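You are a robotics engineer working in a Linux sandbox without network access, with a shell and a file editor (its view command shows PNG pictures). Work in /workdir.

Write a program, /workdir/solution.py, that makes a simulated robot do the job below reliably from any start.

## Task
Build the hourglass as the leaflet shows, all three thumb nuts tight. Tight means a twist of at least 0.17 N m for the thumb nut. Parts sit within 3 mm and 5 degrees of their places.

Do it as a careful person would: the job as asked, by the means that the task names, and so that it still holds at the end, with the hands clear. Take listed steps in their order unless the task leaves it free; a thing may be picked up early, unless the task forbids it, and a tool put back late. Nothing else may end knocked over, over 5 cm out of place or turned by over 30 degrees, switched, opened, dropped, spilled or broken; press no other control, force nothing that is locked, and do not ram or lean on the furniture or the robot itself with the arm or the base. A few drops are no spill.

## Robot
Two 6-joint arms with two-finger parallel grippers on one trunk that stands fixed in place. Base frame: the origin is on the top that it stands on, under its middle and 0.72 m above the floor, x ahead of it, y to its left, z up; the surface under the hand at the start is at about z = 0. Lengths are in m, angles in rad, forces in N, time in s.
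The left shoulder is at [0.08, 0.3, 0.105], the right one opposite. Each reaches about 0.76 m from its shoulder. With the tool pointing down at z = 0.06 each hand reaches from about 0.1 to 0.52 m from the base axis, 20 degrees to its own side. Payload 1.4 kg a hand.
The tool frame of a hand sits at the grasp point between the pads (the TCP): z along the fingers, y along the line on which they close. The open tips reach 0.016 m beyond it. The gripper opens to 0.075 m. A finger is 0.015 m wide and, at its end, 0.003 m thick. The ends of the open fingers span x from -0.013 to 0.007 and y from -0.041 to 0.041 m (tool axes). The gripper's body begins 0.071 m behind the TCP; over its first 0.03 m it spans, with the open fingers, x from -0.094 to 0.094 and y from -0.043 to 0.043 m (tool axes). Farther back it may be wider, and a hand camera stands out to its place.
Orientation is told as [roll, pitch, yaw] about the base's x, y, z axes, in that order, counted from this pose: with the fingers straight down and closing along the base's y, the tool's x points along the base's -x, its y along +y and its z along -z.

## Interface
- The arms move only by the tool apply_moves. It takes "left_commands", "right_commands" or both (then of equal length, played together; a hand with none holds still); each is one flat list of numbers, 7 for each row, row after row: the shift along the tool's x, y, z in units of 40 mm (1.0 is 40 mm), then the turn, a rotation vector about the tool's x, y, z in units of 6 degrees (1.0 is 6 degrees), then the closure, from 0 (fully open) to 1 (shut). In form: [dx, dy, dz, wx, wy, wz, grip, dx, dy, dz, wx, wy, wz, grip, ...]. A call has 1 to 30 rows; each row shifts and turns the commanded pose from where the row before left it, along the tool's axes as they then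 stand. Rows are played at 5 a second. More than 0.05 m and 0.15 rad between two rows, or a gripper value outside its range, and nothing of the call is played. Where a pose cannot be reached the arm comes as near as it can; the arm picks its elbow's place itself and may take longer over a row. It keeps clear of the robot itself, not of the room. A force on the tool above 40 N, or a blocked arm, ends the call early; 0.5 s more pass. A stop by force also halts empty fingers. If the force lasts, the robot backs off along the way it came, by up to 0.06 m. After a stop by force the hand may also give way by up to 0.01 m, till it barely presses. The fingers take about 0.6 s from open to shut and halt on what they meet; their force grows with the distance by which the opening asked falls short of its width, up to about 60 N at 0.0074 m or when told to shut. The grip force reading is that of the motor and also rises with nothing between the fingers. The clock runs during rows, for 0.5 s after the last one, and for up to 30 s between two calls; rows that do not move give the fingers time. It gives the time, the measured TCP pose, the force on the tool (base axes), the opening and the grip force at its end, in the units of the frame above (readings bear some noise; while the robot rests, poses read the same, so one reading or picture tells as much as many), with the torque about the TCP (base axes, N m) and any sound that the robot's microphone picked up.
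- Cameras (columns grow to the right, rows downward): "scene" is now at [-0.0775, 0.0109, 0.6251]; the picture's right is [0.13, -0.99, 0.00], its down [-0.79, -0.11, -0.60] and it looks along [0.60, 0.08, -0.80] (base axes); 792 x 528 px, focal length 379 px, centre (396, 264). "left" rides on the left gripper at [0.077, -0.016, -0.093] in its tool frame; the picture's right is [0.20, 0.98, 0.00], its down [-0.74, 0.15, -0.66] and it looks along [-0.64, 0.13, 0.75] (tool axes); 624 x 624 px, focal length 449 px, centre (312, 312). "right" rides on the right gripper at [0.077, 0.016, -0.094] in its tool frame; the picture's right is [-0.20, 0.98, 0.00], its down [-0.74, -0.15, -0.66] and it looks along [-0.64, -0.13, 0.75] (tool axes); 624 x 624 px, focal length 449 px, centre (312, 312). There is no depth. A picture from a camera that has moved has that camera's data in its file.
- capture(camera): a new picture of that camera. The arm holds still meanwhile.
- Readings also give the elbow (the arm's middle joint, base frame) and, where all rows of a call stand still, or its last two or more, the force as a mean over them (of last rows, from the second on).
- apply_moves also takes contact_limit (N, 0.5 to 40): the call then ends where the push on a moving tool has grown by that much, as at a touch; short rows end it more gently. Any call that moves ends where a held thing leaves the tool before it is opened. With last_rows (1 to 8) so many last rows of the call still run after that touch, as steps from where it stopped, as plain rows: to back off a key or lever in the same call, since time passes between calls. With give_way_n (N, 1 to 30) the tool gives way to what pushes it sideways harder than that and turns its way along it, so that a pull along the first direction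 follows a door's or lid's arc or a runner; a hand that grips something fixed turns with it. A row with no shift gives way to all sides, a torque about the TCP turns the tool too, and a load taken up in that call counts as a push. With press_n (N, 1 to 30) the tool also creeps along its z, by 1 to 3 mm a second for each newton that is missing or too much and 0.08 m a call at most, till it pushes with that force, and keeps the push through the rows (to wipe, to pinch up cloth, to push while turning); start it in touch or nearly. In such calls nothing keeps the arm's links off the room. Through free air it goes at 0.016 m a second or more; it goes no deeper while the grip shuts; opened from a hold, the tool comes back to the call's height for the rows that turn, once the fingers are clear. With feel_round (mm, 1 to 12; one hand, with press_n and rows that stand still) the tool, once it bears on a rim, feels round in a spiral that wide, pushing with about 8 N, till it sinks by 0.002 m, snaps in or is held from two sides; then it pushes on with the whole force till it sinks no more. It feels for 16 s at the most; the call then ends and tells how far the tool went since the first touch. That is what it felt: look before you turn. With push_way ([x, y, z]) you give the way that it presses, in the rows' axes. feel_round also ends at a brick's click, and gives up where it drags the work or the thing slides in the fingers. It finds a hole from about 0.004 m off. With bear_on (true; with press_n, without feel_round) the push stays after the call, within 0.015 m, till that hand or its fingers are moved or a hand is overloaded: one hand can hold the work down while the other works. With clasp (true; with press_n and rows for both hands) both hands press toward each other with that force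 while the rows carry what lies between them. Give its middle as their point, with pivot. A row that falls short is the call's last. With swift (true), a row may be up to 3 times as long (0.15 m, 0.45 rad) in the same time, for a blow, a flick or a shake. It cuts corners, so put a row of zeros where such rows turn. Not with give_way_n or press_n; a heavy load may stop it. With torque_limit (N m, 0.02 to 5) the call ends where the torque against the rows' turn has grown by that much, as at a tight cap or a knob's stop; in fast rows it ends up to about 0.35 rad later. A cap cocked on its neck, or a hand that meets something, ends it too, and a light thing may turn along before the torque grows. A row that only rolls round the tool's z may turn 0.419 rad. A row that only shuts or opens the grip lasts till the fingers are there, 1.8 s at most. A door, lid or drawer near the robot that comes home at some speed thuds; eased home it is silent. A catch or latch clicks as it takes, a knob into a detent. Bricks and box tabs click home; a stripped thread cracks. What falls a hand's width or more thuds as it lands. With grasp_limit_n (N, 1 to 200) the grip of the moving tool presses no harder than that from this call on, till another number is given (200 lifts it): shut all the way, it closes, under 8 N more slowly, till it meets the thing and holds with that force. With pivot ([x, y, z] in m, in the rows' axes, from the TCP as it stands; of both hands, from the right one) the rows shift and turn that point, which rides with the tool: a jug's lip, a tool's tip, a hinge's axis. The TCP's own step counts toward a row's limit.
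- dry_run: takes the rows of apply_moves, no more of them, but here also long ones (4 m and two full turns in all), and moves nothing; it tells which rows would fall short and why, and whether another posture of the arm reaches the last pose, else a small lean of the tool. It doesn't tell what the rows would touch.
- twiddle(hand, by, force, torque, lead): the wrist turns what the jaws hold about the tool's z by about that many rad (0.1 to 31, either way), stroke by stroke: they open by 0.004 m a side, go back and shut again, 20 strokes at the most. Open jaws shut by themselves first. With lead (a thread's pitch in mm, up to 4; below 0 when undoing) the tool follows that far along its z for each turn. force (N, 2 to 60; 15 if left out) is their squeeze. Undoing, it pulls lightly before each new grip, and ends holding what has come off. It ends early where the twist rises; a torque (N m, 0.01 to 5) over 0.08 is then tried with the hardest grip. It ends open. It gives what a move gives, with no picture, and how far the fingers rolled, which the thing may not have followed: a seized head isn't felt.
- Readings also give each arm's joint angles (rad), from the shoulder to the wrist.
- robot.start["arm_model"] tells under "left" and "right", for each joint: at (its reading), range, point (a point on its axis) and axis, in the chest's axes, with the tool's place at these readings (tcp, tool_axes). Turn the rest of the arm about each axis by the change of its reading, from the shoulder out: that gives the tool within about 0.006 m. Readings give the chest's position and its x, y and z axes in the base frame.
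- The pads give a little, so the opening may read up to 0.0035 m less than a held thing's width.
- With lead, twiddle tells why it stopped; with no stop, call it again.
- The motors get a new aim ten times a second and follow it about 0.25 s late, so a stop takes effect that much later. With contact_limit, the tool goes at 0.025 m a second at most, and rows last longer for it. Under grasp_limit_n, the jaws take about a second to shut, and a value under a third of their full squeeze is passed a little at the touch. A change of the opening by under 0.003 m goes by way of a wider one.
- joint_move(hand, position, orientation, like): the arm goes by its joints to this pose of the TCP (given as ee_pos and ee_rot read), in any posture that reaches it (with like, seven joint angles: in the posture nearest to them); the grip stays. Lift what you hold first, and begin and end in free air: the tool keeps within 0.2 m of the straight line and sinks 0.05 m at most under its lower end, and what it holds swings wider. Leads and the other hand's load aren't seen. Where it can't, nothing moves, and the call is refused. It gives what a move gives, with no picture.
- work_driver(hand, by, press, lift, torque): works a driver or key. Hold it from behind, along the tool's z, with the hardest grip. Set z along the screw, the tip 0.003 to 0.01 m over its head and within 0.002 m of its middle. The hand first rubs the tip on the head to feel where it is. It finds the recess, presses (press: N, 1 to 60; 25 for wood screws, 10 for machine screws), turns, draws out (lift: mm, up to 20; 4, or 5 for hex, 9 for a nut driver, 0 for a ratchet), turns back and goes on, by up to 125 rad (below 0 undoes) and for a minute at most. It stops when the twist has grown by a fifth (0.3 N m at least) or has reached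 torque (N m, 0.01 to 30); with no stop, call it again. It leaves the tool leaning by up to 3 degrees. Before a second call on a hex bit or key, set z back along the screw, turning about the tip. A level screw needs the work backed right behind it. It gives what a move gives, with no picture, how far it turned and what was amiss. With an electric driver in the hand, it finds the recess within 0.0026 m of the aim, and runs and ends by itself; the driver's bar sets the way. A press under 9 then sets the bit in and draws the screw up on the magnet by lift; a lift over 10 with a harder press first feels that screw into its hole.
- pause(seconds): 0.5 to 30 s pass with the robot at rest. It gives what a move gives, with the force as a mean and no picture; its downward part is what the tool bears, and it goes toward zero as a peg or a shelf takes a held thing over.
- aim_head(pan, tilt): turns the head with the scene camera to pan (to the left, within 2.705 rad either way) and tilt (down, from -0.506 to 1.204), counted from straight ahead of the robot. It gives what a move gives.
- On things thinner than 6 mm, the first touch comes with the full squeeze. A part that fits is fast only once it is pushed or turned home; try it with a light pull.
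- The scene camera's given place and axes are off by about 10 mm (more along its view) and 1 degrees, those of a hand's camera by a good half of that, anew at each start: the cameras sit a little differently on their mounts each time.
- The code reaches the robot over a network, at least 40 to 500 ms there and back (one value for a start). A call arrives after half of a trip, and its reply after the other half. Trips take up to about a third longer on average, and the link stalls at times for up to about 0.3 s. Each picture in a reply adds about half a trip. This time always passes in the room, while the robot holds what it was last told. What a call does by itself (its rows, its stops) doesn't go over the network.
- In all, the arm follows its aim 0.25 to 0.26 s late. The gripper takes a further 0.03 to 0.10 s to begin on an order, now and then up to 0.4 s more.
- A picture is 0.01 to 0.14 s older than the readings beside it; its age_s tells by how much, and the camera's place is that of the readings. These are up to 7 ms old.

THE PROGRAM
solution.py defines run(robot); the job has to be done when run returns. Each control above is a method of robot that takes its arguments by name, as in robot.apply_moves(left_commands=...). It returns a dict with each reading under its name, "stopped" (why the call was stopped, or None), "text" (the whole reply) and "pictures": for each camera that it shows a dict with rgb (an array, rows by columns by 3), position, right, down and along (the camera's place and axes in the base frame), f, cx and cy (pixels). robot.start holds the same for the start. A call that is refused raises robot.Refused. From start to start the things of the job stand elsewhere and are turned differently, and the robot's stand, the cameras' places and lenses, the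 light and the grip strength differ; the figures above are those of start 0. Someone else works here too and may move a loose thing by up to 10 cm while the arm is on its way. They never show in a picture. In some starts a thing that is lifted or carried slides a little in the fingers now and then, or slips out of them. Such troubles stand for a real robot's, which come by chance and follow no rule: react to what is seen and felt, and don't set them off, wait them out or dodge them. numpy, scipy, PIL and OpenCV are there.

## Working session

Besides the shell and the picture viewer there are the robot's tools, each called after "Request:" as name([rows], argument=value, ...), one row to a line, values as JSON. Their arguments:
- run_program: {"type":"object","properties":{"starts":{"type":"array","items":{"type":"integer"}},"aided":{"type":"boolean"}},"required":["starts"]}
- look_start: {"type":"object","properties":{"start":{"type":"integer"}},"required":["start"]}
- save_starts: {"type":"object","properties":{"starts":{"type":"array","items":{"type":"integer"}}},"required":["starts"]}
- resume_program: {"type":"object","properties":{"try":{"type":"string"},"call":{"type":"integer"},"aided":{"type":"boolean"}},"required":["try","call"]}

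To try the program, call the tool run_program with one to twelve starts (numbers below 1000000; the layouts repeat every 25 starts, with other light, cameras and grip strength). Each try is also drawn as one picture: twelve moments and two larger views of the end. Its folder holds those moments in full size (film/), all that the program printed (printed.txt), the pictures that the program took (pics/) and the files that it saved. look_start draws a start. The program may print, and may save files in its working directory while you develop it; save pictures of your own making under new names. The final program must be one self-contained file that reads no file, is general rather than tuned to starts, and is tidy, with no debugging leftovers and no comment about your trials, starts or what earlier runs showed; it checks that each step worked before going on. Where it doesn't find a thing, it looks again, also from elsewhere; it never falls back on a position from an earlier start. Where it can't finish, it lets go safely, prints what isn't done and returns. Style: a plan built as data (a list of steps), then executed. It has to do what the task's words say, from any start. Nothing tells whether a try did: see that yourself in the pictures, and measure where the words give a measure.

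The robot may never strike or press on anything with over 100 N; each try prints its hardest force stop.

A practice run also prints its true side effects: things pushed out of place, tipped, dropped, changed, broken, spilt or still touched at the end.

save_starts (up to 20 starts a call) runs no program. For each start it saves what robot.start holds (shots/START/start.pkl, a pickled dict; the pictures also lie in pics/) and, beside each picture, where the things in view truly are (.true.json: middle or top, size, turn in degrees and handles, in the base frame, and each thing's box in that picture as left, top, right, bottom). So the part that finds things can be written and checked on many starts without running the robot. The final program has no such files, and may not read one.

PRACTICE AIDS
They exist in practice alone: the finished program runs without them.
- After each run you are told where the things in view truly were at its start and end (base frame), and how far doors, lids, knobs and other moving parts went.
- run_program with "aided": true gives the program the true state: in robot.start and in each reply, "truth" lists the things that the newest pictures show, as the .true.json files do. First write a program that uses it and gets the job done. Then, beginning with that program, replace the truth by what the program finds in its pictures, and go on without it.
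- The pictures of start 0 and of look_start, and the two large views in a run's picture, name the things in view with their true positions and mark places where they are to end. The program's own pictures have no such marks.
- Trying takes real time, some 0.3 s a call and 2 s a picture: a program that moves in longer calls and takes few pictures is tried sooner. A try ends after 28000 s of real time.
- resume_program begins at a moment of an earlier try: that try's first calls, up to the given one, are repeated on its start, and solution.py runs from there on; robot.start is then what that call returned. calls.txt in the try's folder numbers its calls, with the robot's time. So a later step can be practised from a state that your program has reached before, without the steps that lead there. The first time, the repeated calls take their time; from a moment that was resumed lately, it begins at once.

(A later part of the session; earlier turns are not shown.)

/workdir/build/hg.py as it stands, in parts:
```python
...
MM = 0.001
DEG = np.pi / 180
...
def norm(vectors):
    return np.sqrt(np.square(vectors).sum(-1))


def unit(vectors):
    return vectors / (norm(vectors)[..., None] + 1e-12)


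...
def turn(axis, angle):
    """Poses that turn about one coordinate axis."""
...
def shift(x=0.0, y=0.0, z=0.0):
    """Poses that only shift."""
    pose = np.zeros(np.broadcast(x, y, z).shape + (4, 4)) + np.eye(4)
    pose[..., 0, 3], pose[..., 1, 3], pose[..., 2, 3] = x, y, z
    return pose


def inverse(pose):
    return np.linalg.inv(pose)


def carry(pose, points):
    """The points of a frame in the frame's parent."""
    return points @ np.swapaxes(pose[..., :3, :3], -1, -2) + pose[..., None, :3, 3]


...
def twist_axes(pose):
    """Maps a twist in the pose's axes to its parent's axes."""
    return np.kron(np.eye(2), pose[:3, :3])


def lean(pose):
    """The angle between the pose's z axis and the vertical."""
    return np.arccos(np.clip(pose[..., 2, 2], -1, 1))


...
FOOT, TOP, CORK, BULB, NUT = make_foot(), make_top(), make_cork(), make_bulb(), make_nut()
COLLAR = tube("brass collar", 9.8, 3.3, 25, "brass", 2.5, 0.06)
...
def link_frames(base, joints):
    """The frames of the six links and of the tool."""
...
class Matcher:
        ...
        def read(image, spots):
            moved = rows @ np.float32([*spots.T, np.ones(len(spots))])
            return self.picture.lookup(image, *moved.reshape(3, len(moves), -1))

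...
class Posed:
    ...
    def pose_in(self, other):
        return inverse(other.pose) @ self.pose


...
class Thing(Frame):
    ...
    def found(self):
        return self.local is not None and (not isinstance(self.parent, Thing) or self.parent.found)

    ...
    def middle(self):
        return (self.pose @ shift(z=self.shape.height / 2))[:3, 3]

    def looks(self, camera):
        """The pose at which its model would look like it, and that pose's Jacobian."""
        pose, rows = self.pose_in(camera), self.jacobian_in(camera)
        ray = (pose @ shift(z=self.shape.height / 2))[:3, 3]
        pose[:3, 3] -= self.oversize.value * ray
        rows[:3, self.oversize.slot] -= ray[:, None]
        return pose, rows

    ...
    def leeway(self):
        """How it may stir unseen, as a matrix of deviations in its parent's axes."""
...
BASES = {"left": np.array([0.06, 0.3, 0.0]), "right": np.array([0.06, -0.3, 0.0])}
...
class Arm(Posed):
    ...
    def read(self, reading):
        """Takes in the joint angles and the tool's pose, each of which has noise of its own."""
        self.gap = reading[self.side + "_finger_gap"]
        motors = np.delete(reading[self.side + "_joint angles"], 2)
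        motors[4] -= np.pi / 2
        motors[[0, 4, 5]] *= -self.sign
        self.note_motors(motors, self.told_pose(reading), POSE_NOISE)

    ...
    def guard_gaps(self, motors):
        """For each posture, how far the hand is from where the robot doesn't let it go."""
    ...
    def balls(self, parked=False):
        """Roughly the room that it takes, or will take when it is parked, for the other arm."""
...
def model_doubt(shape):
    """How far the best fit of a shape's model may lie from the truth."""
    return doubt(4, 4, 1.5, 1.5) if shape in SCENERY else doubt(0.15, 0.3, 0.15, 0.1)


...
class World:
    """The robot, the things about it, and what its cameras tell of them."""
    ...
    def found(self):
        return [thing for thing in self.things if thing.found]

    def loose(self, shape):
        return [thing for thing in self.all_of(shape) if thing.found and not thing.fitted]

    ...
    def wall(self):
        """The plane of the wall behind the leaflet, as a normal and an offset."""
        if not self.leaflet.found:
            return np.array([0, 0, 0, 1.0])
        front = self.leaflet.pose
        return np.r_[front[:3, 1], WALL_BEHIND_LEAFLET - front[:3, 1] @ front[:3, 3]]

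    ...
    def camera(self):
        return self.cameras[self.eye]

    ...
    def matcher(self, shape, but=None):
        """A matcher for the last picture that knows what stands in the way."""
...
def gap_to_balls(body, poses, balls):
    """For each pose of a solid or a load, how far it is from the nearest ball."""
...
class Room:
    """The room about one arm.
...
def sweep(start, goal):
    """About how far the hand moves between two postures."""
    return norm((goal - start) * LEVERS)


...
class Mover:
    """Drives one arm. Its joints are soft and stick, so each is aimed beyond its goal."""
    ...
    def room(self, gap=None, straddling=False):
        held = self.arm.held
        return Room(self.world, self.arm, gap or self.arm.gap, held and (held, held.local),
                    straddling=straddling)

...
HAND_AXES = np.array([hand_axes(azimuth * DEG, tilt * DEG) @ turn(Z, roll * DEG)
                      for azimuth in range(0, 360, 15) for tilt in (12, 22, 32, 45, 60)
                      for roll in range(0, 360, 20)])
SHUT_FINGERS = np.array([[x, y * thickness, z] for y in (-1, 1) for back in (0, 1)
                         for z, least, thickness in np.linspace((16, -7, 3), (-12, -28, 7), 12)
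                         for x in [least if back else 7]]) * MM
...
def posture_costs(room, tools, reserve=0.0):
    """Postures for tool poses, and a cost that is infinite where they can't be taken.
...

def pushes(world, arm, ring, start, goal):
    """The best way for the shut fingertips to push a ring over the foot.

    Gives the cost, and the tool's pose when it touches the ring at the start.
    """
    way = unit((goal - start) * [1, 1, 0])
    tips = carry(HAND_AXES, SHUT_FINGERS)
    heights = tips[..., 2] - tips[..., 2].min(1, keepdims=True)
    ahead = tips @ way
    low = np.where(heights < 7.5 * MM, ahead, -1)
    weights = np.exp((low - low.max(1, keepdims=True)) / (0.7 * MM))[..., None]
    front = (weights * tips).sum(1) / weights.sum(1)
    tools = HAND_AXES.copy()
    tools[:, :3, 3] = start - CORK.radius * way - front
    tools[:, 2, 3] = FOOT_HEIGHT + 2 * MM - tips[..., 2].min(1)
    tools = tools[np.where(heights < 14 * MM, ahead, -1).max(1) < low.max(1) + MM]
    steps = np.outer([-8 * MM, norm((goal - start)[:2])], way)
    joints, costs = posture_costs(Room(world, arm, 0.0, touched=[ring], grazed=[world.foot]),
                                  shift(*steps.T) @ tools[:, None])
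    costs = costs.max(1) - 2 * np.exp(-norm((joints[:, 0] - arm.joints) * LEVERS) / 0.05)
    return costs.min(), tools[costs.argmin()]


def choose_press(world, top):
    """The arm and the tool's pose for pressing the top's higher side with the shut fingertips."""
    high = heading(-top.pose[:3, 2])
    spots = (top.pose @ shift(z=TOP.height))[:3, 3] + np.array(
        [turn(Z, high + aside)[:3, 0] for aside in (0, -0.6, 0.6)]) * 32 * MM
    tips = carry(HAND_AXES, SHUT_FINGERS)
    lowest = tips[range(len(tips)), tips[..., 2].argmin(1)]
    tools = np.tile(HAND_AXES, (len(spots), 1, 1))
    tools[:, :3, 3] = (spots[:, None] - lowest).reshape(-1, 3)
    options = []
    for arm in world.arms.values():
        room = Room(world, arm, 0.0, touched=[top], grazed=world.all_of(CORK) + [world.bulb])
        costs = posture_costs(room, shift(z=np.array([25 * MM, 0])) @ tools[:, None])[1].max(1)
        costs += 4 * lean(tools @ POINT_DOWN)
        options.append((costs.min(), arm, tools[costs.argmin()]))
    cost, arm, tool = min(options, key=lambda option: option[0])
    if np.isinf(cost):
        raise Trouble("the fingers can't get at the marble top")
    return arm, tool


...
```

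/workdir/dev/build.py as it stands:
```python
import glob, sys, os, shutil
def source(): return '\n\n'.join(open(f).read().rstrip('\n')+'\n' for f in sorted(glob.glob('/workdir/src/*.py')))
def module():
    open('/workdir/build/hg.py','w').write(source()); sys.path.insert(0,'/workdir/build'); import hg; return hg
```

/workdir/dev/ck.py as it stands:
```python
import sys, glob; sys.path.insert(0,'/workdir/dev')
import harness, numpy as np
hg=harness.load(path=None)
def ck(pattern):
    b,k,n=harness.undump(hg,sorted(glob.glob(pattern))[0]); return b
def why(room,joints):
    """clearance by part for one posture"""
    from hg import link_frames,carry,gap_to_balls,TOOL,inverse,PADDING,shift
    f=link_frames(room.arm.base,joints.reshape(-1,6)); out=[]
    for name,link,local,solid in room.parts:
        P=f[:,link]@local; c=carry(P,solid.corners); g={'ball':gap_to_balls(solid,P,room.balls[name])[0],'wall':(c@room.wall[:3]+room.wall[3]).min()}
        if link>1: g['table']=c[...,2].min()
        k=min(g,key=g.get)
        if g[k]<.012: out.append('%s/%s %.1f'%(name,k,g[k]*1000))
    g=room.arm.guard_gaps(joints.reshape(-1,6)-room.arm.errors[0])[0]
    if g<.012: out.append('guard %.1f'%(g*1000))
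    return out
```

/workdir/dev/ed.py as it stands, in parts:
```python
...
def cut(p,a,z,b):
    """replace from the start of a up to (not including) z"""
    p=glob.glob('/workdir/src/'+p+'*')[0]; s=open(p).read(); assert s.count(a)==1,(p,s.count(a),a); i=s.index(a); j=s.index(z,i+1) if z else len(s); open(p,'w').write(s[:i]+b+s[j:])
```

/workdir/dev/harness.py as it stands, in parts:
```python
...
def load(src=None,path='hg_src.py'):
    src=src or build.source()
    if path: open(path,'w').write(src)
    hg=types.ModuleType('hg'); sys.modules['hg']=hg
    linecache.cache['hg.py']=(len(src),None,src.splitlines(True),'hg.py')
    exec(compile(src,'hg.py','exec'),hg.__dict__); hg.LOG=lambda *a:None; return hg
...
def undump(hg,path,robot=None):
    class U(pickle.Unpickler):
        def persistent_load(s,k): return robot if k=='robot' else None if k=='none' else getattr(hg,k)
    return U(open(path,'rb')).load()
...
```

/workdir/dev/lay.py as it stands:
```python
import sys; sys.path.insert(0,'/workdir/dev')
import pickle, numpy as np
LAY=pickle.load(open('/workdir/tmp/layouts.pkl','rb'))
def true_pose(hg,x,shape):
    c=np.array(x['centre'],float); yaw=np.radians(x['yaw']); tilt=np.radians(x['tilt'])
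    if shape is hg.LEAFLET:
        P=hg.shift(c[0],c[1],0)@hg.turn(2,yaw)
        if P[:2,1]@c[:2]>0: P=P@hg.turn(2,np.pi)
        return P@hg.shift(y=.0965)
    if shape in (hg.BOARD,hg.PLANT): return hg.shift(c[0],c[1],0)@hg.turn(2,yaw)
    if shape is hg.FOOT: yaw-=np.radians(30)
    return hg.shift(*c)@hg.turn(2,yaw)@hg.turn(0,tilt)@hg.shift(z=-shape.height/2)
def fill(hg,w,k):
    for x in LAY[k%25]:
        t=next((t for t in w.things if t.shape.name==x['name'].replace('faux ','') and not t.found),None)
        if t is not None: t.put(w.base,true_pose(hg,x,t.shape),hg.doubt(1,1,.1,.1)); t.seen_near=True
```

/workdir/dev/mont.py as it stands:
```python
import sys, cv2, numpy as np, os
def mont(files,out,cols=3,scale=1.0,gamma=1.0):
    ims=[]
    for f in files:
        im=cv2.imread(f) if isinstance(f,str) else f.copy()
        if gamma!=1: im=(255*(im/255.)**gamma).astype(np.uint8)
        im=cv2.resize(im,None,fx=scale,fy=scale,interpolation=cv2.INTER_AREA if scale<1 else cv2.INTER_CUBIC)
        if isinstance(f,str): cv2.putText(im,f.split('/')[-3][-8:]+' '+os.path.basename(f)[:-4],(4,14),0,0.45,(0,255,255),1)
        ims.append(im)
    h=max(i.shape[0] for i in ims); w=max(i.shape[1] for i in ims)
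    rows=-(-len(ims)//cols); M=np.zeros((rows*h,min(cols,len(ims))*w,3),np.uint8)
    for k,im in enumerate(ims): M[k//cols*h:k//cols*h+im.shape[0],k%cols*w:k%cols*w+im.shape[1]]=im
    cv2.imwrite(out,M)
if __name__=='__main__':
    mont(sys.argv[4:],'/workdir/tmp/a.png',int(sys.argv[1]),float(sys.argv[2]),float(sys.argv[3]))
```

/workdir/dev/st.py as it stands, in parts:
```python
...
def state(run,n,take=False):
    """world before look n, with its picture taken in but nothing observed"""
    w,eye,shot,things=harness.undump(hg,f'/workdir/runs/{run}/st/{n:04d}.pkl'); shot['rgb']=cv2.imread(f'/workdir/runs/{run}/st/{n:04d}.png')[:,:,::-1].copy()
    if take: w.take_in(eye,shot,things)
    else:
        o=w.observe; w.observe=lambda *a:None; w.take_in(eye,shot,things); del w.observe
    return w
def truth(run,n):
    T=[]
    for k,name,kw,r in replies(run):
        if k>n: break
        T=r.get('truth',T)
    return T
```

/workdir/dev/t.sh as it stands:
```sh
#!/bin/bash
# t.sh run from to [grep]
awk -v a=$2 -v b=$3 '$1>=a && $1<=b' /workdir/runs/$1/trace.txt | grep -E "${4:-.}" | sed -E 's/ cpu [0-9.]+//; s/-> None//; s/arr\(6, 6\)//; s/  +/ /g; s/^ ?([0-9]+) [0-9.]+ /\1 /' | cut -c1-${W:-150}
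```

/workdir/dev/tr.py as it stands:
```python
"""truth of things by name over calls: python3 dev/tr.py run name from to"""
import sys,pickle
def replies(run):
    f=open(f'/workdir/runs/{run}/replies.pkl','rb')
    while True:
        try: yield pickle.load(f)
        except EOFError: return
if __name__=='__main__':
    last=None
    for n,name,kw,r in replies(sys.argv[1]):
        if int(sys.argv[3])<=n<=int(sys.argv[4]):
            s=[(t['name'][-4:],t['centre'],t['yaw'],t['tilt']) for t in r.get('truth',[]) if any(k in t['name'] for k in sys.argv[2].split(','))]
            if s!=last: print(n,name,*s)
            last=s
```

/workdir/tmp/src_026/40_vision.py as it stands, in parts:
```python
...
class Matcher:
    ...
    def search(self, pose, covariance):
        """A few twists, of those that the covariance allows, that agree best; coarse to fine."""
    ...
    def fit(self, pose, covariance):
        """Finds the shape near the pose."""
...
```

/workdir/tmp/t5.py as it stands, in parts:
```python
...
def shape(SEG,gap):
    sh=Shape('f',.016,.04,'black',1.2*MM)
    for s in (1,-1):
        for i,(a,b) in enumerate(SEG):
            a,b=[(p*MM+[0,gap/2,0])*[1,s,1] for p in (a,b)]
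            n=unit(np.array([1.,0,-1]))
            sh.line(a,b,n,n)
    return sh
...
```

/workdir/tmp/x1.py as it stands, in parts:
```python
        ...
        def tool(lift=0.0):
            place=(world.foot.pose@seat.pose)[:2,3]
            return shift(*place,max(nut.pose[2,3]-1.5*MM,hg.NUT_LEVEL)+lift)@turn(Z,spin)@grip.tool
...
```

```bash
cd /workdir; sed -n 95,191p src/50_estimate.py; cat src/80_room.py
```

```text
        """Its motion, as a twist about the base's origin, for each error."""
        rows = self.parent.jacobian()
        rows[:, self.slot] += twist_about(-self.pose[:3, 3]) @ twist_axes(self.parent.pose)
        return rows

    def jacobian_in(self, other):
        """Its motion about its own origin as another frame sees it."""
        return (twist_axes(other.pose).T @ twist_about(self.pose[:3, 3])
                @ (self.jacobian() - other.jacobian()))

    def covariance_in(self, other):
        rows = self.jacobian_in(other)
        return rows @ self.estimate.covariance @ rows.T

    def attach(self, parent):
        """From now on it moves with this parent."""
        self.estimate.replace(self.slot, self.jacobian_in(parent))
        self.parent, self.local = parent, self.pose_in(parent)

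    def put(self, parent, local, sigmas):
        """Starts afresh from this pose."""
        self.parent, self.local = parent, local
        self.estimate.loosen(self.slot, sigmas, keep=0.0)

    def loosen(self, sigmas):
        self.estimate.loosen(self.slot, sigmas)

    def measure(self, other, pose, information, pull=0.0):
        """Takes in that it has this pose in the other frame."""
        self.estimate.fuse(lambda: (self.jacobian_in(other), twist_to(pose, self.pose_in(other))),
                           information, pull)


def doubt(across=0.0, up=0.0, tilt=0.0, spin=0.0):
    """Standard deviations of a twist, from mm and degrees."""
    return np.array([across * MM, across * MM, up * MM, tilt * DEG, tilt * DEG, spin * DEG])


class Thing(Frame):
    """A part or a piece of the surroundings; its local pose is None until it is found."""

    def __init__(self, base, shape):
        super().__init__(base, None, np.zeros(6))
        self.shape = shape
        # How much larger than its model it looks, as a share.
        self.oversize = Scalar(self.estimate, 0.16 * MM / max(shape.radius, shape.height / 4))
        self.misses = 0       # pictures in a row that should have shown it and did not
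        self.missed_at = None   # where it stood before it was lost from sight
        self.taken_from = self.let_go_at = None
        self.sightings = 0
        self.seen_at = -1     # the number of the last picture that showed it
        self.seen_near = False
        self.fitted = False   # whether it is in its place in the hourglass

    @property
    def found(self):
        return self.local is not None and (not isinstance(self.parent, Thing) or self.parent.found)

    @property
    def pose(self):
        if self.local is None:
            raise Trouble(f"the {self.shape.name} has been lost from sight")
        return self.parent.pose @ self.local

    @property
    def middle(self):
        return (self.pose @ shift(z=self.shape.height / 2))[:3, 3]

    def looks(self, camera):
        """The pose at which its model would look like it, and that pose's Jacobian."""
        pose, rows = self.pose_in(camera), self.jacobian_in(camera)
        ray = (pose @ shift(z=self.shape.height / 2))[:3, 3]
        pose[:3, 3] -= self.oversize.value * ray
        rows[:3, self.oversize.slot] -= ray[:, None]
        return pose, rows

    def measure_looks(self, camera, seen, information, pull):
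        def misfit():
            pose, rows = self.looks(camera)
            return rows, twist_to(seen, pose)

        self.oversize.drift(0.98)
        self.estimate.fuse(misfit, information, pull)

    def turn_over(self):
        """Calls the other end of a symmetrical part its underside."""
        self.local = self.local @ shift(z=self.shape.height) @ POINT_DOWN
        self.loosen(doubt(2, 1, 1))

    def leeway(self):
        """How it may stir unseen, as a matrix of deviations in its parent's axes."""
        if isinstance(self.parent, Arm):
            in_the_pads = np.array([1.5 * MM, 0.3 * MM, 1.5 * MM, 0.7 * DEG, 2 * DEG, 0.7 * DEG])
            return twist_about(self.local[:3, 3] - PAD) * in_the_pads
        if isinstance(self.parent, Thing):
            return np.diag(doubt(0.7, 1.0, 0.7, 0.5))
        return np.diag(doubt(1.5, 0.02, 0.02, 1.0))
# -------------------------------------------------------------------- room

AMPLE = 50 * MM
PADDING = {"link": 6 * MM, "palm": 0.0, "camera": 5 * MM, "finger": 0.0, "tip": 0.0}
HEAD_POLE = np.array([[0, 0, 0.02, 0.055], [-0.04, 0, 0.62, 0.08]]
                     + [[-0.03, 0, z, 0.045] for z in np.arange(0.08, 0.58, 0.04)])


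def balls_of(shape, pose, padding=0.0):
    return np.c_[carry(pose, shape.balls[:, :3]), shape.balls[:, 3] + padding]


def gap_to_balls(body, poses, balls):
    """For each pose of a solid or a load, how far it is from the nearest ball."""
    gaps = np.full(len(poses), AMPLE)
    centres = carry(poses, body.centre[None])[:, 0]
    reach = body.radius + AMPLE + balls[:, 3]
    near = ((balls[:, :3] + reach[:, None] > centres.min(0))
            & (balls[:, :3] - reach[:, None] < centres.max(0))).all(1)
    balls, reach = balls[near], reach[near]
    squares = (dot(centres, centres)[:, None] - 2 * centres @ balls[:, :3].T
               + dot(balls[:, :3], balls[:, :3]))
    i, j = np.nonzero(squares < reach ** 2)
    local = np.einsum("ki,kij->kj", balls[j, :3] - poses[i, :3, 3], poses[i, :3, :3])
    np.minimum.at(gaps, i, body.distance(local) - balls[j, 3])
    return gaps


class Room:
    """The room about one arm.

    The load is a (thing, pose in the tool) that the hand carries. The fingers may
    come up to the touched things; the fingertips and the load to the grazed ones.
    Only such a hand, or a straddling one, may have things between its open fingers;
    the other arm is taken to be parked meanwhile.
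    """

    def __init__(self, world, arm, gap, load=None, touched=(), grazed=(), straddling=False):
        self.arm, self.wall = arm, world.wall()
        self.landing = bool(touched or grazed)
        self.parts = arm.body(gap)
        if load is not None:
            self.parts += [("load", TOOL, load[1], solid) for solid in load[0].shape.solids]
        elif not (straddling or self.landing) and gap > MM:
            between_fingers = Solid.box((-0.02, 0.007), (-gap / 2, gap / 2), (-0.07, 0.012))
            self.parts.append(("tip", TOOL, np.eye(4), between_fingers))
        fixed = [HEAD_POLE] + [other.balls(parked=self.landing)
                               for other in world.arms.values() if other is not arm]
        fixed += [balls_of(thing.shape, thing.missed_at) for thing in world.things
                  if not thing.found and thing.missed_at is not None]
        things = {thing: balls_of(thing.shape, thing.pose, world.padding(thing))
                  for thing in world.found() if load is None or thing is not load[0]}
        spared = {"finger": touched, "tip": [*touched, *grazed], "load": grazed}
        self.balls = {name: np.vstack(fixed + [balls for thing, balls in things.items()
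                                               if thing not in spared.get(name, ())])
                      for name in [*PADDING, "load"]}

    def clearance(self, joints):
        """For each posture, the least distance to anything; below 0 where it collides."""
        frames = link_frames(self.arm.base, joints.reshape(-1, 6))
        wrist_out = dot(frames[:, 4, :3, 3] - self.arm.base, frames[:, 0, :3, 0])
        least = np.minimum(self.arm.guard_gaps(joints.reshape(-1, 6) - self.arm.errors[0]),
                           np.minimum(AMPLE, wrist_out - 40 * MM))
        for posture in self.arm.barred:
            least = np.minimum(least, sweep(posture, joints.reshape(-1, 6)) - 25 * MM)
        for name, link, local, solid in self.parts:
            poses = frames[:, link] @ local
            corners = carry(poses, solid.corners)
            gaps = [gap_to_balls(solid, poses, self.balls[name]),
                    (corners @ self.wall[:3] + self.wall[3]).min(1)]
            if link > 1:
                grazing = self.landing and name in ("tip", "load")
                gaps.append(corners[..., 2].min(1) + 12 * MM * grazing)
            least = np.minimum(least, np.min(gaps, 0) - PADDING.get(name, 0.0))
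        return least.reshape(joints.shape[:-1])

    def route(self, start, goal):
        """Postures from the start to the goal, by way of raised postures where that is safer."""
        ends = np.array([start, goal])
        floors = self.clearance(ends) - 1.5 * MM
        costs = {}

        def cost(corners):
            total = 0.0
            for a, b in zip(corners, corners[1:]):
                key = (a.tobytes(), b.tobytes())
                if key not in costs:
                    postures = between(a, b, 12 * MM)
                    clear = self.clearance(postures)
                    risk = 1 + 40 * np.exp(-np.maximum(clear, 0) / (10 * MM))
                    floor = (floors + 0.07 * sweep(ends, postures[:, None])).min(1)
                    passable = (clear > np.minimum(floor, 5 * MM)).all()
                    costs[key] = risk.mean() * sweep(a, b) if passable else np.inf
                total += costs[key]
                if total >= best_cost:
                    break
            return total

        def raised(joints, angle):
            return np.clip(joints - [0, angle, 0, 0, 0, 0], LOWEST + 0.05, HIGHEST - 0.05)

        lifts = sorted(itertools.product((0, 0.2, 0.45, 0.8), repeat=2), key=sum)
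        best, best_cost = None, np.inf
        dice = np.random.default_rng(0)
        for i, lift in zip(range(200), itertools.cycle(lifts)):
            vias = [raised(start, lift[0]), raised(goal, lift[1])]
            if i >= len(lifts):
                if best is not None and (i > 60 or best_cost < 0.3 + 4 * sweep(start, goal)):
                    break
                vias.insert(1, raised(sum(vias) / 2 + 0.35 * dice.standard_normal(6), 0.2))
            corners = [start, *vias, goal]
            total = cost(corners)
            if total < best_cost:
                best, best_cost = corners, total
        if best is None:
            raise Trouble("there is no free way for the arm")
        return np.vstack([between(a, b, 12 * MM) for a, b in zip(best, best[1:]) if (a != b).any()]
                         or [goal])


LEVERS = np.array([0.42, 0.42, 0.4, 0.25, 0.2, 0.13])


def sweep(start, goal):
    """About how far the hand moves between two postures."""
    return norm((goal - start) * LEVERS)


def between(start, goal, step):
    count = int(sweep(start, goal) / step) + 1
    return np.linspace(start, goal, count + 1)[1:]
```

```bash
cd /workdir; F='s/(foot|coll|colu|nut|boar|leaf|ring|top|plan)\([^)]*\)//g; s/ +/ /g'; W=190 dev/t.sh 026_start62 134 165 "look|shut|bring" | sed -E "$F" | head -7; echo;  W=190 dev/t.sh 026_start67 200 330 "look|shut|bring|PRINT|withdraw|open_to" | sed -E "$F" | grep -E "bulb|held|shut|PRINT" | uniq -f1 | head -32; cat dev/st.py; sed -n 150,280p src/40_vision.py
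```

```text
134 shut 36 calls 1 gap 23.6
137 look left bulb(-1,5,2 t86/85)
137 bring left bulb
142 look left bulb(-1,6,-0)
144 look scene bulb(0,6,0) nut(0,3,
149 look left bulb(0,4,-0)
157 look left bulb(1,5,-0)

200 shut 32 calls 1 gap 56.0
203 look left bulb(12,-24,-0 t92/92)
203 PRINT there is no free way for the arm; trying again
216 look left leaf bulb(6,-3,2 t90/92) 
222 look left leaf bulb(5,-2,2 t91/92) 
246 look left leaf boar bulb(8,-3,1 t90/90) 
257 look right bulb(7,-3,1 t90/90) 
264 look right bulb(7,-3,1 t90/90)
266 shut 36 calls 1 gap 23.4
269 look right held?(5,-0,21 t89/72)
269 bring right bulb
272 look right ! held?(-14,-34,-6 t1/24)
275 look right bulb(8,-15,0 t3/6)
279 look right bulb(9,-14,1 t2/4)
286 look right bulb(9,-15,-1 t2/4)
293 look right bulb(10,-15,1 t2/4)
294 look left bulb(12,-13,0 t4/4)
300 look right bulb(12,-13,-1 t2/1)
301 look left bulb(12,-13,-1)
309 look right bulb(12,-12,-1 t2/1)
310 look left bulb(12,-12,-1)
316 look right bulb(12,-12,-1)
317 look left bulb(11,-12,-1)
325 look right bulb(12,-12,-1)
326 look left bulb(12,-12,-1)
import sys, glob; sys.path.insert(0,'/workdir/dev')
import harness, numpy as np, cv2
from tr import replies
hg=harness.load(path=None)
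def state(run,n,take=False):
    """world before look n, with its picture taken in but nothing observed"""
    w,eye,shot,things=harness.undump(hg,f'/workdir/runs/{run}/st/{n:04d}.pkl'); shot['rgb']=cv2.imread(f'/workdir/runs/{run}/st/{n:04d}.png')[:,:,::-1].copy()
    if take: w.take_in(eye,shot,things)
    else:
        o=w.observe; w.observe=lambda *a:None; w.take_in(eye,shot,things); del w.observe
    return w
def truth(run,n):
    T=[]
    for k,name,kw,r in replies(run):
        if k>n: break
        T=r.get('truth',T)
    return T
            if width > 1.5 or np.arccos(min(1, unit(centre) @ middle)) < cone + width:
                ends = carry(into, points - (2.5 * MM + 1.5 * margin) * rays)
                shown &= ~solid.crosses(into[:3, 3], ends, margin)
        return shown

    def outline(self, pose):
        """The visible outline: points, normals across it, border marks, visible share."""
        points, across, border = self.shape.outline(inverse(pose)[:3, 3])
        points, across = carry(pose, points), across @ pose[:3, :3].T
        shown = self.visible(points)
        return points[shown], across[shown], border[shown], shown.sum() / max(len(shown), 1)

    def sensitivity(self, pose, points, across):
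        """Pixels that each outline point moves along its normal for a twist."""
        scale = self.picture.focal / (points[:, 2] * norm(across[:, :2]))
        return scale[:, None] * np.c_[across, cross(points - pose[:3, 3], across)]

    def agreement(self, pose, moves, level):
        """For each move of the shape, how well the edges and how well the colours agree."""
        points, across, border, _ = self.outline(pose)
        if len(points) < 6:
            return np.zeros((2, len(moves)))
        rows = np.float32(moves[:, :3]).transpose(1, 0, 2).reshape(-1, 4)

        def read(image, spots):
            moved = rows @ np.float32([*spots.T, np.ones(len(spots))])
            return self.picture.lookup(image, *moved.reshape(3, len(moves), -1))

        some = slice(None, None, 1 + len(points) // 70)
        doubled = 2 * heading(across[some])
        directions = np.float32([np.cos(doubled), np.sin(doubled)]).T.ravel()
        grain = read(self.picture.grain(level), points[some]).reshape(len(moves), -1)
        edges = grain @ directions / len(doubled)

        patches = carry(pose, self.shape.patches(inverse(pose)[:3, 3]))
        patches = patches[self.visible(patches)]
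        if len(patches) < 3 or not border.any():
            return edges, np.zeros(len(moves))
        tint = self.picture.tint(self.shape.tint)
        halo = (points + across * 4 * points[:, 2:] / self.picture.focal)[border]
        return edges, (read(tint, patches).mean(1)
                       - 0.5 * read(tint, halo[::1 + len(halo) // 20]).mean(1))

    def search(self, pose, covariance):
        """A few twists, of those that the covariance allows, that agree best; coarse to fine."""
        points, across, _, _ = self.outline(pose)
        values, vectors = np.linalg.eigh(covariance)
        root = vectors * np.sqrt(np.maximum(values, 0))
        _, spread, axes = np.linalg.svd(self.sensitivity(pose, points, across) @ root,
                                        full_matrices=False)
        spread, root = spread / np.sqrt(len(points)) + 1e-9, root @ axes.T
        if spread[0] < 0.7:
            return np.zeros((1, 6))
        level = next((n for n in (1, 2, 4) if np.maximum(1, 3 * spread / n).prod() < 2400), 8)
        count = int(np.clip(4 * np.maximum(1, 3 * spread / level).prod(), 200, 2400))
        tries = 1.2 * SCATTER[:count] * (spread > 0.4)
        for level in (n for n in (8, 4, 2, 1, 1) if n <= level):
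            edges, tint = self.agreement(pose, nudge(pose, tries @ root.T) @ inverse(pose), level)
            order = np.argsort(0.008 * dot(tries, tries) - edges - 0.5 * tint)
            kept = tries[order[:1]]
            for other in tries[order[1:60]]:
                if len(kept) < 8 and norm((kept - other) * spread).min() > level:
                    kept = np.vstack([kept, other])
            jitter = SCATTER[:600 // len(kept)] * np.minimum(0.7, 0.6 * level / spread)
            tries = (kept[:, None] + jitter * (spread > 0.4)).reshape(-1, 6)
        return kept[:4] @ root.T

    def fit(self, pose, covariance):
        """Finds the shape near the pose."""
        best = Sighting(pose)
        for twist in self.search(pose, covariance) if len(self.outline(pose)[0]) >= 8 else ():
            best = max(best, self.refine(pose, covariance, twist), key=lambda s: s.support)
            if best.support > SURE:
                break
        return best

    def refine(self, pose, covariance, twist):
        """Draws the outline onto the nearest edges."""
        swell, reach = 0.0, 4.0
        for _ in range(14):
            fitted = nudge(pose, twist)
            points, across, border, shown = self.outline(fitted)
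            if len(points) < 8:
                return Sighting(pose)
            normals = unit(across[:, :2])
            pixels = self.picture.project(points) + swell * border[:, None] * normals
            offsets, strength = self.picture.nearest_edges(pixels, normals, reach)
            spacing = self.shape.spacing * self.picture.focal / points[:, 2]
            weights = (strength * np.minimum(1, spacing / 4) / 0.6 ** 2
                       / (1 + (offsets / (0.4 * reach)) ** 2) ** 2)
            weights *= min(1, 130 / (weights.sum() + 1e-9))
            # Blur makes outlines look a little fatter or thinner: one more unknown.
            rows = np.c_[self.sensitivity(fitted, points, across), border]
            normal, pull = rows.T @ (weights[:, None] * rows), rows.T @ (weights * offsets)
            stiffness, swelling = normal[6, 6] + 0.25 ** -2, pull[6] - swell * 0.25 ** -2
            information = normal[:6, :6] - np.outer(normal[6, :6], normal[6, :6]) / stiffness
            pull = pull[:6] - normal[6, :6] * swelling / stiffness
            step = np.linalg.solve(np.eye(6) + covariance @ information, covariance @ pull - twist)
            twist, swell = twist + step, swell + (swelling - normal[6, :6] @ step) / stiffness
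            if abs(rows[:, :6] @ step).max() < 0.15 * reach:
                if reach < 2:
                    break
                reach -= 1.25
        edges, tint = self.agreement(fitted, np.eye(4)[None], 1)
        close = np.minimum(1, 2.5 * strength) * (abs(offsets) < 0.9)
        return Sighting(fitted, shown, (close.mean() + edges[0]) / 2, tint[0], len(points),
                        information, pull, points.mean(0))

    def scan(self, table, rests, tiles, size, level):
        """Slides resting poses over tiles of the table; gives (score, pose, rest), best first."""
        found = []
        tint = self.picture.tint(self.shape.tint)
        reach = size / 2 + self.shape.radius
        block = np.array(list(itertools.product((-reach, reach), (-reach, reach), (0, 0.05))))
        for tile in tiles:
            corners = carry(table, block + [*tile, 0])
            pixels = self.picture.project(corners).clip(0, self.picture.size).astype(int)
            (left, top), (right, bottom) = pixels.min(0), pixels.max(0)
            if size >= TILE and (tint[top:bottom, left:right] > 0.4).sum() < 12:
                continue
            count = int(size * self.picture.focal / max(corners[:, 2].mean(), 0.2) / level) + 2
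            grid = np.array(list(itertools.product(np.linspace(-size, size, count) / 2, repeat=2)))
            moves = shift(*table[:3, :2] @ grid.T)
            for rest in rests:
                pose = table @ shift(*tile) @ rest.pose
                scores = sum(self.agreement(pose, moves, level))
                for _ in range(2):
                    best = scores.argmax()
                    found.append((scores[best], moves[best] @ pose, rest))
                    scores[norm(grid - grid[best]) < 0.02] = -1
        return sorted(found, key=lambda entry: -entry[0])
```

```bash
cd /workdir; sed -n 95,135p src/40_vision.py; cat > tmp/t3.py <<'E'
import glob,re,collections
for f in sorted(glob.glob('runs/026_*/trace.txt')+glob.glob('runs/024_*/trace.txt')):
    side=None; what=None; out=collections.defaultdict(list)
    for l in open(f):
        m=re.search(r' take (\w+) (\w+)',l)
        if m: side,what=m[1],m[2]
        m=re.match(r'\s*(\d+) .* look (\w+) .*held\?(\(.*\))',l)
        if m and m[2]==side: out[what].append(m[1])
    print(f[5:16],{k:(len(v),v[:4]) for k,v in out.items()})
E
python3 tmp/t3.py
```

```text
        support = self.support + 0.2 * self.tint * (shape is PLANT)
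        if strictly:
            return self.shown > 0.45 and self.tint > least_tint and support > 0.55
        enough = self.shown > 0.25 or self.points >= 14 and support > SURE
        return enough and (self.tint > least_tint or support > SURE) and support > 0.5

    def plausible(self):
        """Whether it will do as a glimpse of something that is expected right there."""
        return self.points >= 25 and self.support > 0.55

    def softened(self, sigmas):
        """Its pose, information and pull, allowing for errors that the picture can't show."""
        root = twist_about(self.pose[:3, 3] - self.middle) * sigmas
        soften = np.linalg.inv(np.eye(6) + self.information @ root @ root.T)
        return self.pose, soften @ self.information, soften @ self.pull

    def surprise(self, pose, covariance):
        """The squared number of deviations by which it differs from the expected pose."""
        values, vectors = np.linalg.eigh(self.information)
        root = (vectors * np.sqrt(np.maximum(values, 0))).T
        misfit = root @ twist_to(self.pose, pose)
        return misfit @ np.linalg.solve(np.eye(6) + root @ covariance @ root.T, misfit)


class Silhouette:
    """The outline of several things as it is seen from one place; it serves as a shape."""

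    tint, spacing = "brass", 4 * MM

    def __init__(self, outlines, pose):
        points, across, border = map(np.concatenate, zip(*outlines))
        self.lines = carry(inverse(pose), points), across @ pose[:3, :3], border

    def outline(self, _):
        return self.lines

    def patches(self, _):
        return np.zeros((0, 3))


class Matcher:
024_start77 {}
024_start78 {}
024_start86 {}
024_start94 {}
026_start53 {}
026_start54 {}
026_start60 {}
026_start61 {'bulb': (68, ['169', '176', '185', '195'])}
026_start62 {}
026_start64 {'column': (7, ['763', '770', '777', '786'])}
026_start65 {}
026_start67 {'bulb': (2, ['269', '272'])}
026_start70 {}
026_start72 {}
026_start73 {}
026_start74 {'bulb': (1, ['134'])}
```

```bash
cd /workdir; cat > tmp/t4.py <<'E'
import sys; sys.path.insert(0,'/workdir/dev')
from st import *; from hg import *
import time
for a in '026_start61:164 026_start61:169 026_start61:176 026_start67:269 026_start67:272 026_start64:763 026_start64:770 026_start74:134'.split():
    run,n=a.split(':'); w=state(run,int(n)); t=w.arms[w.eye].held
    pose,rows=t.looks(w.camera); cov=rows@w.estimate.covariance@rows.T+np.diag(model_doubt(t.shape)**2)
    stir=twist_axes(t.parent.pose_in(w.camera))@t.leeway(); m=w.matcher(t.shape,t)
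    T=[x for x in truth(run,int(n)) if x['name']==t.shape.name]; x=min(T,key=lambda x:norm(np.array(x['centre'])-t.middle)) if T else {'tilt':-1}
    out=[]
    for sc in (1,5,np.array([2,2,2,2,12,2])):
        c=time.time(); s=m.fit(pose,cov+(stir*sc)@(stir*sc).T)
        out.append('sh%.2f su%.2f ti%.2f n%d t%.0f %.1fs'%(s.shown,s.support,s.tint,s.points,np.degrees(lean(w.camera.pose@s.pose)),time.time()-c))
    print(a[4:],'true',x['tilt'],' | '.join(out))
E
python3 tmp/t4.py; grep -n "^SURE" src/*; sed -n 88,95p src/40_vision.py
```

```text
start61:164 true 72 sh0.39 su0.56 ti0.00 n46 t81 0.1s | sh0.38 su0.71 ti0.00 n45 t78 0.1s | sh0.38 su0.71 ti0.00 n45 t78 0.1s
start61:169 true 30 sh0.39 su0.40 ti0.00 n46 t2 0.1s | sh0.36 su0.52 ti0.00 n42 t6 0.1s | sh0.44 su0.58 ti0.00 n58 t16 0.1s
start61:176 true 79 sh0.38 su0.27 ti0.00 n44 t6 0.1s | sh0.36 su0.33 ti0.00 n42 t6 0.1s | sh0.36 su0.29 ti0.00 n43 t5 0.1s
start67:269 true 72 sh0.47 su0.43 ti0.00 n58 t83 0.1s | sh0.52 su0.57 ti0.00 n69 t74 0.1s | sh0.51 su0.53 ti0.00 n67 t75 0.1s
start67:272 true 24 sh0.44 su0.30 ti0.00 n51 t1 0.1s | sh0.61 su0.56 ti0.00 n79 t20 0.1s | sh0.56 su0.49 ti0.00 n73 t16 0.1s
start64:763 true 1 sh0.58 su0.75 ti0.07 n42 t1 0.0s | sh0.57 su0.73 ti0.07 n41 t5 0.1s | sh0.58 su0.74 ti0.04 n42 t1 0.0s
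start64:770 true 1 sh0.58 su0.71 ti0.07 n42 t1 0.0s | sh0.57 su0.69 ti0.08 n41 t3 0.0s | sh0.58 su0.72 ti0.06 n42 t2 0.0s
start74:134 true 2 sh0.63 su0.28 ti0.00 n79 t1 0.1s | sh0.61 su0.63 ti0.00 n79 t1 0.1s | sh0.58 su0.35 ti0.00 n76 t3 0.1s
src/40_vision.py:5:SURE = 0.78   # a share of the outline on edges that leaves no doubt
    points: int = 0           # how many points of the outline were fitted
    information: np.ndarray = None
    pull: np.ndarray = None
    middle: np.ndarray = None   # of the points that were fitted

    def convincing(self, shape, strictly=False):
        least_tint = -1 if shape in (FOOT, TOP, BULB) else 0.1
        support = self.support + 0.2 * self.tint * (shape is PLANT)
```

```bash
cd /workdir; F='s/(foot|coll|colu|nut|boar|leaf|ring|top|plan)\([^)]*\)//g; s/ +/ /g'; for x in "73 128 160" "54 140 178"; do set -- $x; W=190 dev/t.sh 026_start$1 $2 $3 "look|shut|open_to" | sed -E "$F" | grep -E "bulb|held|shut|PRINT|open" | uniq -f1 | head -9; done; cat > tmp/t5.py <<'E'
import sys,glob,re; sys.path.insert(0,'/workdir/dev')
from st import *; from hg import *
for f in sorted(glob.glob('runs/02[0-6]_*/trace.txt')):
    run=f.split('/')[1]; L=open(f).read().split('\n')
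    for i,l in enumerate(L):
        if re.search(r'shut 3[26] .*gap (5\d|2\d)',l):
            nxt=[x for x in L[i:i+40] if ' look ' in x and ('bulb' in x or 'held' in x)][:2]
            if nxt and re.search(r'(bulb|held\?)\([^)]* t[5-9]\d',nxt[0]):
                n=int(nxt[0].split()[0]); h=''
                try:
                    w=harness.undump(hg,f'runs/{run}/st/{n:04d}.pkl')[0]; t=next(a.held for a in w.arms.values() if a.held); h=(inverse(t.local)@shift(*PAD))[2,3]*1000; h='%.0f'%h
                except Exception as e: pass
                print(run,n,l.split()[-1],'h',h,[re.findall(r'(?:bulb|held\?)\([^)]*\)',x) for x in nxt])
E
python3 tmp/t5.py
```

```text
132 look left bulb(-6,17,1 t90/90)
134 shut 32 calls 1 gap 54.2
137 look left plan bulb(-6,16,1 t90/90) 
142 look left leaf bulb(-10,9,3) 
146 look left bulb(-10,9,4) 
155 open_to 0.07 calls 1
160 look left boar !plan bulb(-8,11,0) 
147 shut 32 calls 1 gap 55.5
150 look left bulb(-13,-0,1 t53/54)
155 look left bulb(-18,-3,4 t1/3)
159 look left bulb(-19,-4,6 t1/4)
169 open_to 0.07 calls 1
178 look left bulb(-10,-6,0) 
026_start54 150 55.5 h 123 [['bulb(-13,-0,1 t53/54)'], ['bulb(-18,-3,4 t1/3)']]
026_start61 134 56.0 h 32 [['bulb(-0,3,1 t91/91)'], ['bulb(-0,1,2 t91/92)']]
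026_start61 164 24.1 h 151 [['bulb(-2,2,8 t81/72)'], ['held?(-27,10,-9 t1/30)']]
026_start62 137 23.6 h 152 [['bulb(-1,5,2 t86/85)'], ['bulb(-1,6,-0)']]
026_start67 203 56.0 h 29 [['bulb(12,-24,-0 t92/92)'], ['bulb(6,-3,2 t90/92)']]
026_start67 269 23.4 h 151 [['held?(5,-0,21 t89/72)'], ['held?(-14,-34,-6 t1/24)']]
026_start73 137 54.2 h 122 [['bulb(-6,16,1 t90/90)'], ['bulb(-10,9,3)']]
```

```bash
cd /workdir; cat > tmp/t6.py <<'E'
import sys,glob; sys.path.insert(0,'/workdir/dev')
from st import *; from hg import *
def why(room,j):
    frames=link_frames(room.arm.base,j[None]); out=[('guard',room.arm.guard_gaps(j[None]-room.arm.errors[0])[0])]
    for name,link,local,solid in room.parts:
        poses=frames[:,link]@local; c=carry(poses,solid.corners)
        out+=[(name+' ball',gap_to_balls(solid,poses,room.balls[name])[0]-PADDING.get(name,0)),(name+' wall',(c@room.wall[:3]+room.wall[3]).min()-PADDING.get(name,0))]
        if link>1: out.append((name+' table',c[...,2].min()-PADDING.get(name,0)))
    return [(a,round(b*1000)) for a,b in sorted(out,key=lambda x:x[1])[:2]]
orig=Room.route
def route(s,a,b):
    try: r=orig(s,a,b); print('route ok'); sys.exit()
    except Trouble:
        print('start',a,why(s,a)); print('goal',b,why(s,b))
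        for t in (.1,.3,.5,.7,.9): print(t,why(s,a+(b-a)*t))
        for l in (.05,.2,.45): print('raised',l,why(s,a-[0,l,0,0,0,0]),why(s,b-[0,l,0,0,0,0]))
        sys.exit()
Room.route=route
f=sorted(glob.glob('runs/%s/ck/%s_*'%(sys.argv[1],sys.argv[2])))[0]
b,k,n=harness.undump(hg,f); Mover.restart=lambda s:None; Mover.open_to=lambda s,g:None;Mover.withdraw=lambda s,g=0:None
FULL=PLAN; PLAN[k].skill(b,PLAN[k].seat)
E
ls runs/026_start67/ck | sed -n 4,9p | tr '\n' ' '; ls runs/026_start61/ck | tail -4 | tr '\n' ' '; python3 tmp/t6.py 026_start67 0205;  python3 tmp/t6.py 026_start61 0775
```

```text
0181_3.pkl 0205_3.pkl 0206_3.pkl 0207_3.pkl 0208_3.pkl 0209_3.pkl 0761_3.pkl 0769_3.pkl 0775_3.pkl 0776_3.pkl start [-0.161  0.96   0.832  0.652  0.265  0.276] [('load ball', -11), ('camera ball', 1)]
goal [-1.72  -0.657  2.475  0.995 -0.711 -1.067] [('link ball', 19), ('guard', 33)]
0.1 [('load ball', -32), ('load ball', 8)]
0.3 [('load ball', -8), ('link ball', 44)]
0.5 [('link ball', 44), ('link ball', 44)]
0.7 [('link ball', 44), ('link ball', 44)]
0.9 [('link ball', 10), ('link ball', 44)]
raised 0.05 [('load ball', -17), ('camera ball', 2)] [('link ball', 29), ('guard', 33)]
raised 0.2 [('load ball', 9), ('camera ball', 18)] [('guard', 34), ('link ball', 44)]
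raised 0.45 [('link ball', 44), ('link ball', 44)] [('guard', 38), ('link ball', 44)]
start [-1.43  -0.134  1.297  1.469  0.011  0.015] [('link ball', 44), ('link ball', 44)]
goal [ 1.015  0.556  1.373  0.615  0.374 -1.788] [('tip ball', 1), ('tip ball', 4)]
0.1 [('link wall', -2), ('finger wall', 7)]
0.3 [('finger wall', -80), ('link wall', -75)]
0.5 [('tip wall', -78), ('tip wall', -75)]
0.7 [('finger ball', -23), ('finger ball', -7)]
0.9 [('finger ball', 2), ('palm ball', 16)]
raised 0.05 [('link ball', 44), ('link ball', 44)] [('tip ball', 1), ('tip ball', 3)]
raised 0.2 [('link ball', 44), ('link ball', 44)] [('tip ball', 21), ('tip ball', 26)]
raised 0.45 [('link ball', 44), ('link ball', 44)] [('link ball', 44), ('link ball', 44)]
```

```bash
cd /workdir; cat > tmp/t7.py <<'E'
import sys; sys.path.insert(0,'/workdir/dev')
import build, numpy as np
hg=build.module()
from lay import LAY
for k in range(25):
    out=[]
    for x in LAY[k]:
        c=np.array(x['centre']); d=min(np.linalg.norm(c[:2]-b[:2]) for b in hg.BASES.values())
        if x['name'].split()[-1] in 'bulb collar nut ring top foot column' and (d<.14 or d>.62): out.append('%s %s d%.0f t%d y%d'%(x['name'].split()[-1],(c[:2]*1000).round(),d*1000,x['tilt'],x['yaw']))
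    if out: print(k,'; '.join(out))
E
python3 tmp/t7.py; python3 dev/mont.py 2 0.8 1 shots/8/pics/000_scene.png shots/6/pics/000_scene.png; cat dev/whypick.py | head -40
```

```text
0 ring [158. 250.] d110 t0 y-25
2 bulb [745. 260.] d686 t0 y-124
6 nut [132. 251.] d87 t0 y-85
7 collar [  22. -184.] d122 t0 y-32
8 bulb [816. 199.] d763 t90 y31; column [693. 375.] d637 t0 y-151
13 collar [133. 199.] d125 t0 y-167
14 column [697. 376.] d642 t0 y-137
17 bulb [695. 166.] d649 t90 y61
20 bulb [696. 285.] d636 t0 y-144
21 ring [168. 256.] d117 t0 y22
23 column [679. 371.] d623 t0 y-159
import sys; sys.path.insert(0,'/workdir/dev')
from ck import *
from hg import *
b=ck(sys.argv[1]); w=b.world; shape=getattr(hg,sys.argv[2]); part=w.loose(shape)[0]
print(part.middle,part.pose[:3,2],[(t.shape.name[-6:],t.middle[:2].round(3)) for t in w.found() if t is not part and norm(t.middle-part.middle)<.2])
out=[]
for arm in w.arms.values():
    if norm(part.middle-arm.base)>.8: continue
    for gi,grip in enumerate(GRIPS[shape]):
        spins=SPINS if abs(part.pose[2,2])>.9 else heading(part.pose[2])+np.r_[0,20,-20,180,160,200]*DEG
        room=Room(w,arm,grip.opening,touched=[part])
        G=part.pose@turn(Z,spins)@grip.tool; J,sp=arm.solve(shift(z=[0,.06])@G[:,None]); c=room.clearance(J)
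        for i in range(len(G)):
            if G[i,2,2]<0: out.append((min(c[i].min()*1000,sp[i].min()*100-3),arm.side,gi,'h %.0f'%(grip.tool[2,3]*1000),G[i,:3,2].round(2),'spare %.2f'%sp[i].min(),J[i],room))
for o in sorted(out,key=lambda o:-o[0])[:7]: print('%.1f'%o[0],*o[1:6],o[6][0].round(2),why(o[7],o[6][0]),why(o[7],o[6][1]))
```

View /workdir/tmp/a.png

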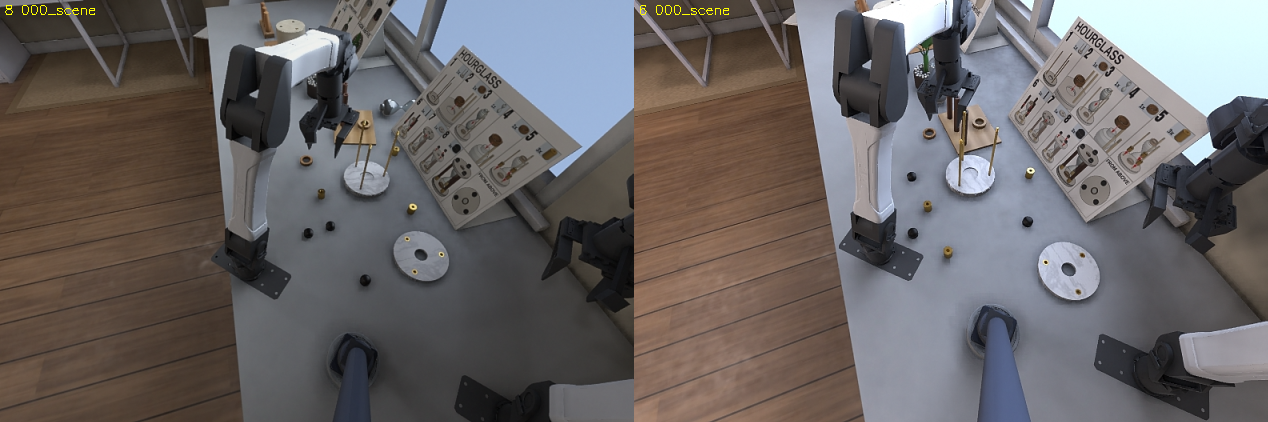

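```bash
cd /workdir; cat dev/ed.py; cp -r src tmp/src_027; python3 - <<'E'
import sys; sys.path.insert(0,'/workdir/dev')
from ed import *
cut('85','def pushes(','def choose_press','''def choose_push(world, shape, start, goal, touched=()):
    """The best way for the shut fingertips to push a round part along what it stands on.

    Gives the cost, the arm, and the tool's pose when it touches the part at the start.
    """
    way = unit((goal - start) * [1, 1, 0])
    tips = carry(HAND_AXES, SHUT_FINGERS)
    heights = tips[..., 2] - tips[..., 2].min(1, keepdims=True)
    ahead = tips @ way
    low = np.where(heights < 7.5 * MM, ahead, -1)
    weights = np.exp((low - low.max(1, keepdims=True)) / (0.7 * MM))[..., None]
    front = (weights * tips).sum(1) / weights.sum(1)
    tools = HAND_AXES.copy()
    tools[:, :3, 3] = start - shape.radius * way - front
    tools[:, 2, 3] = start[2] + 2 * MM - tips[..., 2].min(1)
    tools = tools[np.where(heights < shape.height + 2 * MM, ahead, -1).max(1) < low.max(1) + MM]
    steps = np.outer([-8 * MM, norm((goal - start)[:2])], way)
    options = []
    for arm in world.arms.values():
        room = Room(world, arm, 0.0, touched=touched, grazed=[world.foot])
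        joints, costs = posture_costs(room, shift(*steps.T) @ tools[:, None])
        costs = costs.max(1) - 2 * np.exp(-sweep(joints[:, 0], arm.joints) / 0.05)
        options.append((costs.min(), arm, tools[costs.argmin()]))
    return min(options, key=lambda option: option[0])


''')
E
cat > tmp/t8.py <<'E'
import sys,pickle,time; sys.path.insert(0,'/workdir/dev')
import build, numpy as np
hg=build.module(); from hg import *
from lay import LAY, fill
np.set_printoptions(precision=2,suppress=True)
for k,shape,xy in ((6,NUT,(132,251)),(7,COLLAR,(22,-184))):
    st=pickle.load(open('/workdir/shots/%d/start.pkl'%k,'rb')); w=World(type('R',(),{'start':st})); fill(hg,w,k)
    part=min(w.loose(shape),key=lambda t:norm(t.middle[:2]*1000-xy)); s=part.pose[:3,3]
    print(k,[(t.shape.name[-4:],(t.middle[:2]*1000).round()) for t in w.found() if norm(t.middle-s)<.2])
    for a in range(0,360,30):
        c=time.time(); way=turn(Z,a*DEG)[:3,0]; cost,arm,tool=choose_push(w,shape,s,s+way*.035,[part])
        if np.isfinite(cost): print(a,'%.1f'%cost,arm.side,tool[:3,2],tool[:3,1],'%.1fs'%(time.time()-c))
E
python3 tmp/t8.py
```

```text
import glob
def sub(p,a,b):
    p=glob.glob('/workdir/src/'+p+'*')[0]; s=open(p).read(); assert s.count(a)==1,(p,s.count(a),a); open(p,'w').write(s.replace(a,b))
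def cut(p,a,z,b):
    """replace from the start of a up to (not including) z"""
    p=glob.glob('/workdir/src/'+p+'*')[0]; s=open(p).read(); assert s.count(a)==1,(p,s.count(a),a); i=s.index(a); j=s.index(z,i+1) if z else len(s); open(p,'w').write(s[:i]+b+s[j:])
6 [('llar', array([212., 251.])), (' nut', array([283., 337.])), ('llar', array([120., 151.])), (' nut', array([132., 251.]))]
60 2.2 right [-0.18  0.68 -0.71] [-0.01  0.72  0.7 ] 0.1s
90 0.6 left [ 0.    0.53 -0.85] [0.17 0.84 0.52] 0.1s
120 1.7 left [ 0.    0.53 -0.85] [0.17 0.84 0.52] 0.1s
150 2.4 left [-0.26  0.46 -0.85] [0.07 0.89 0.46] 0.1s
180 2.0 right [-0.14  0.51 -0.85] [-0.05  0.85  0.52] 0.1s
210 4.8 left [-0.32 -0.19 -0.93] [-0.2   0.97 -0.13] 0.1s
240 4.2 left [-0.36 -0.1  -0.93] [-0.26  0.97  0.  ] 0.1s
270 3.7 left [-0.26 -0.26 -0.93] [-0.44  0.89 -0.13] 0.1s
7 [(' nut', array([ 151., -137.])), ('llar', array([  22., -184.])), (' nut', array([125., -82.]))]
0 2.9 right [ 0.71  0.   -0.71] [-0.7  -0.17 -0.7 ] 0.0s
```

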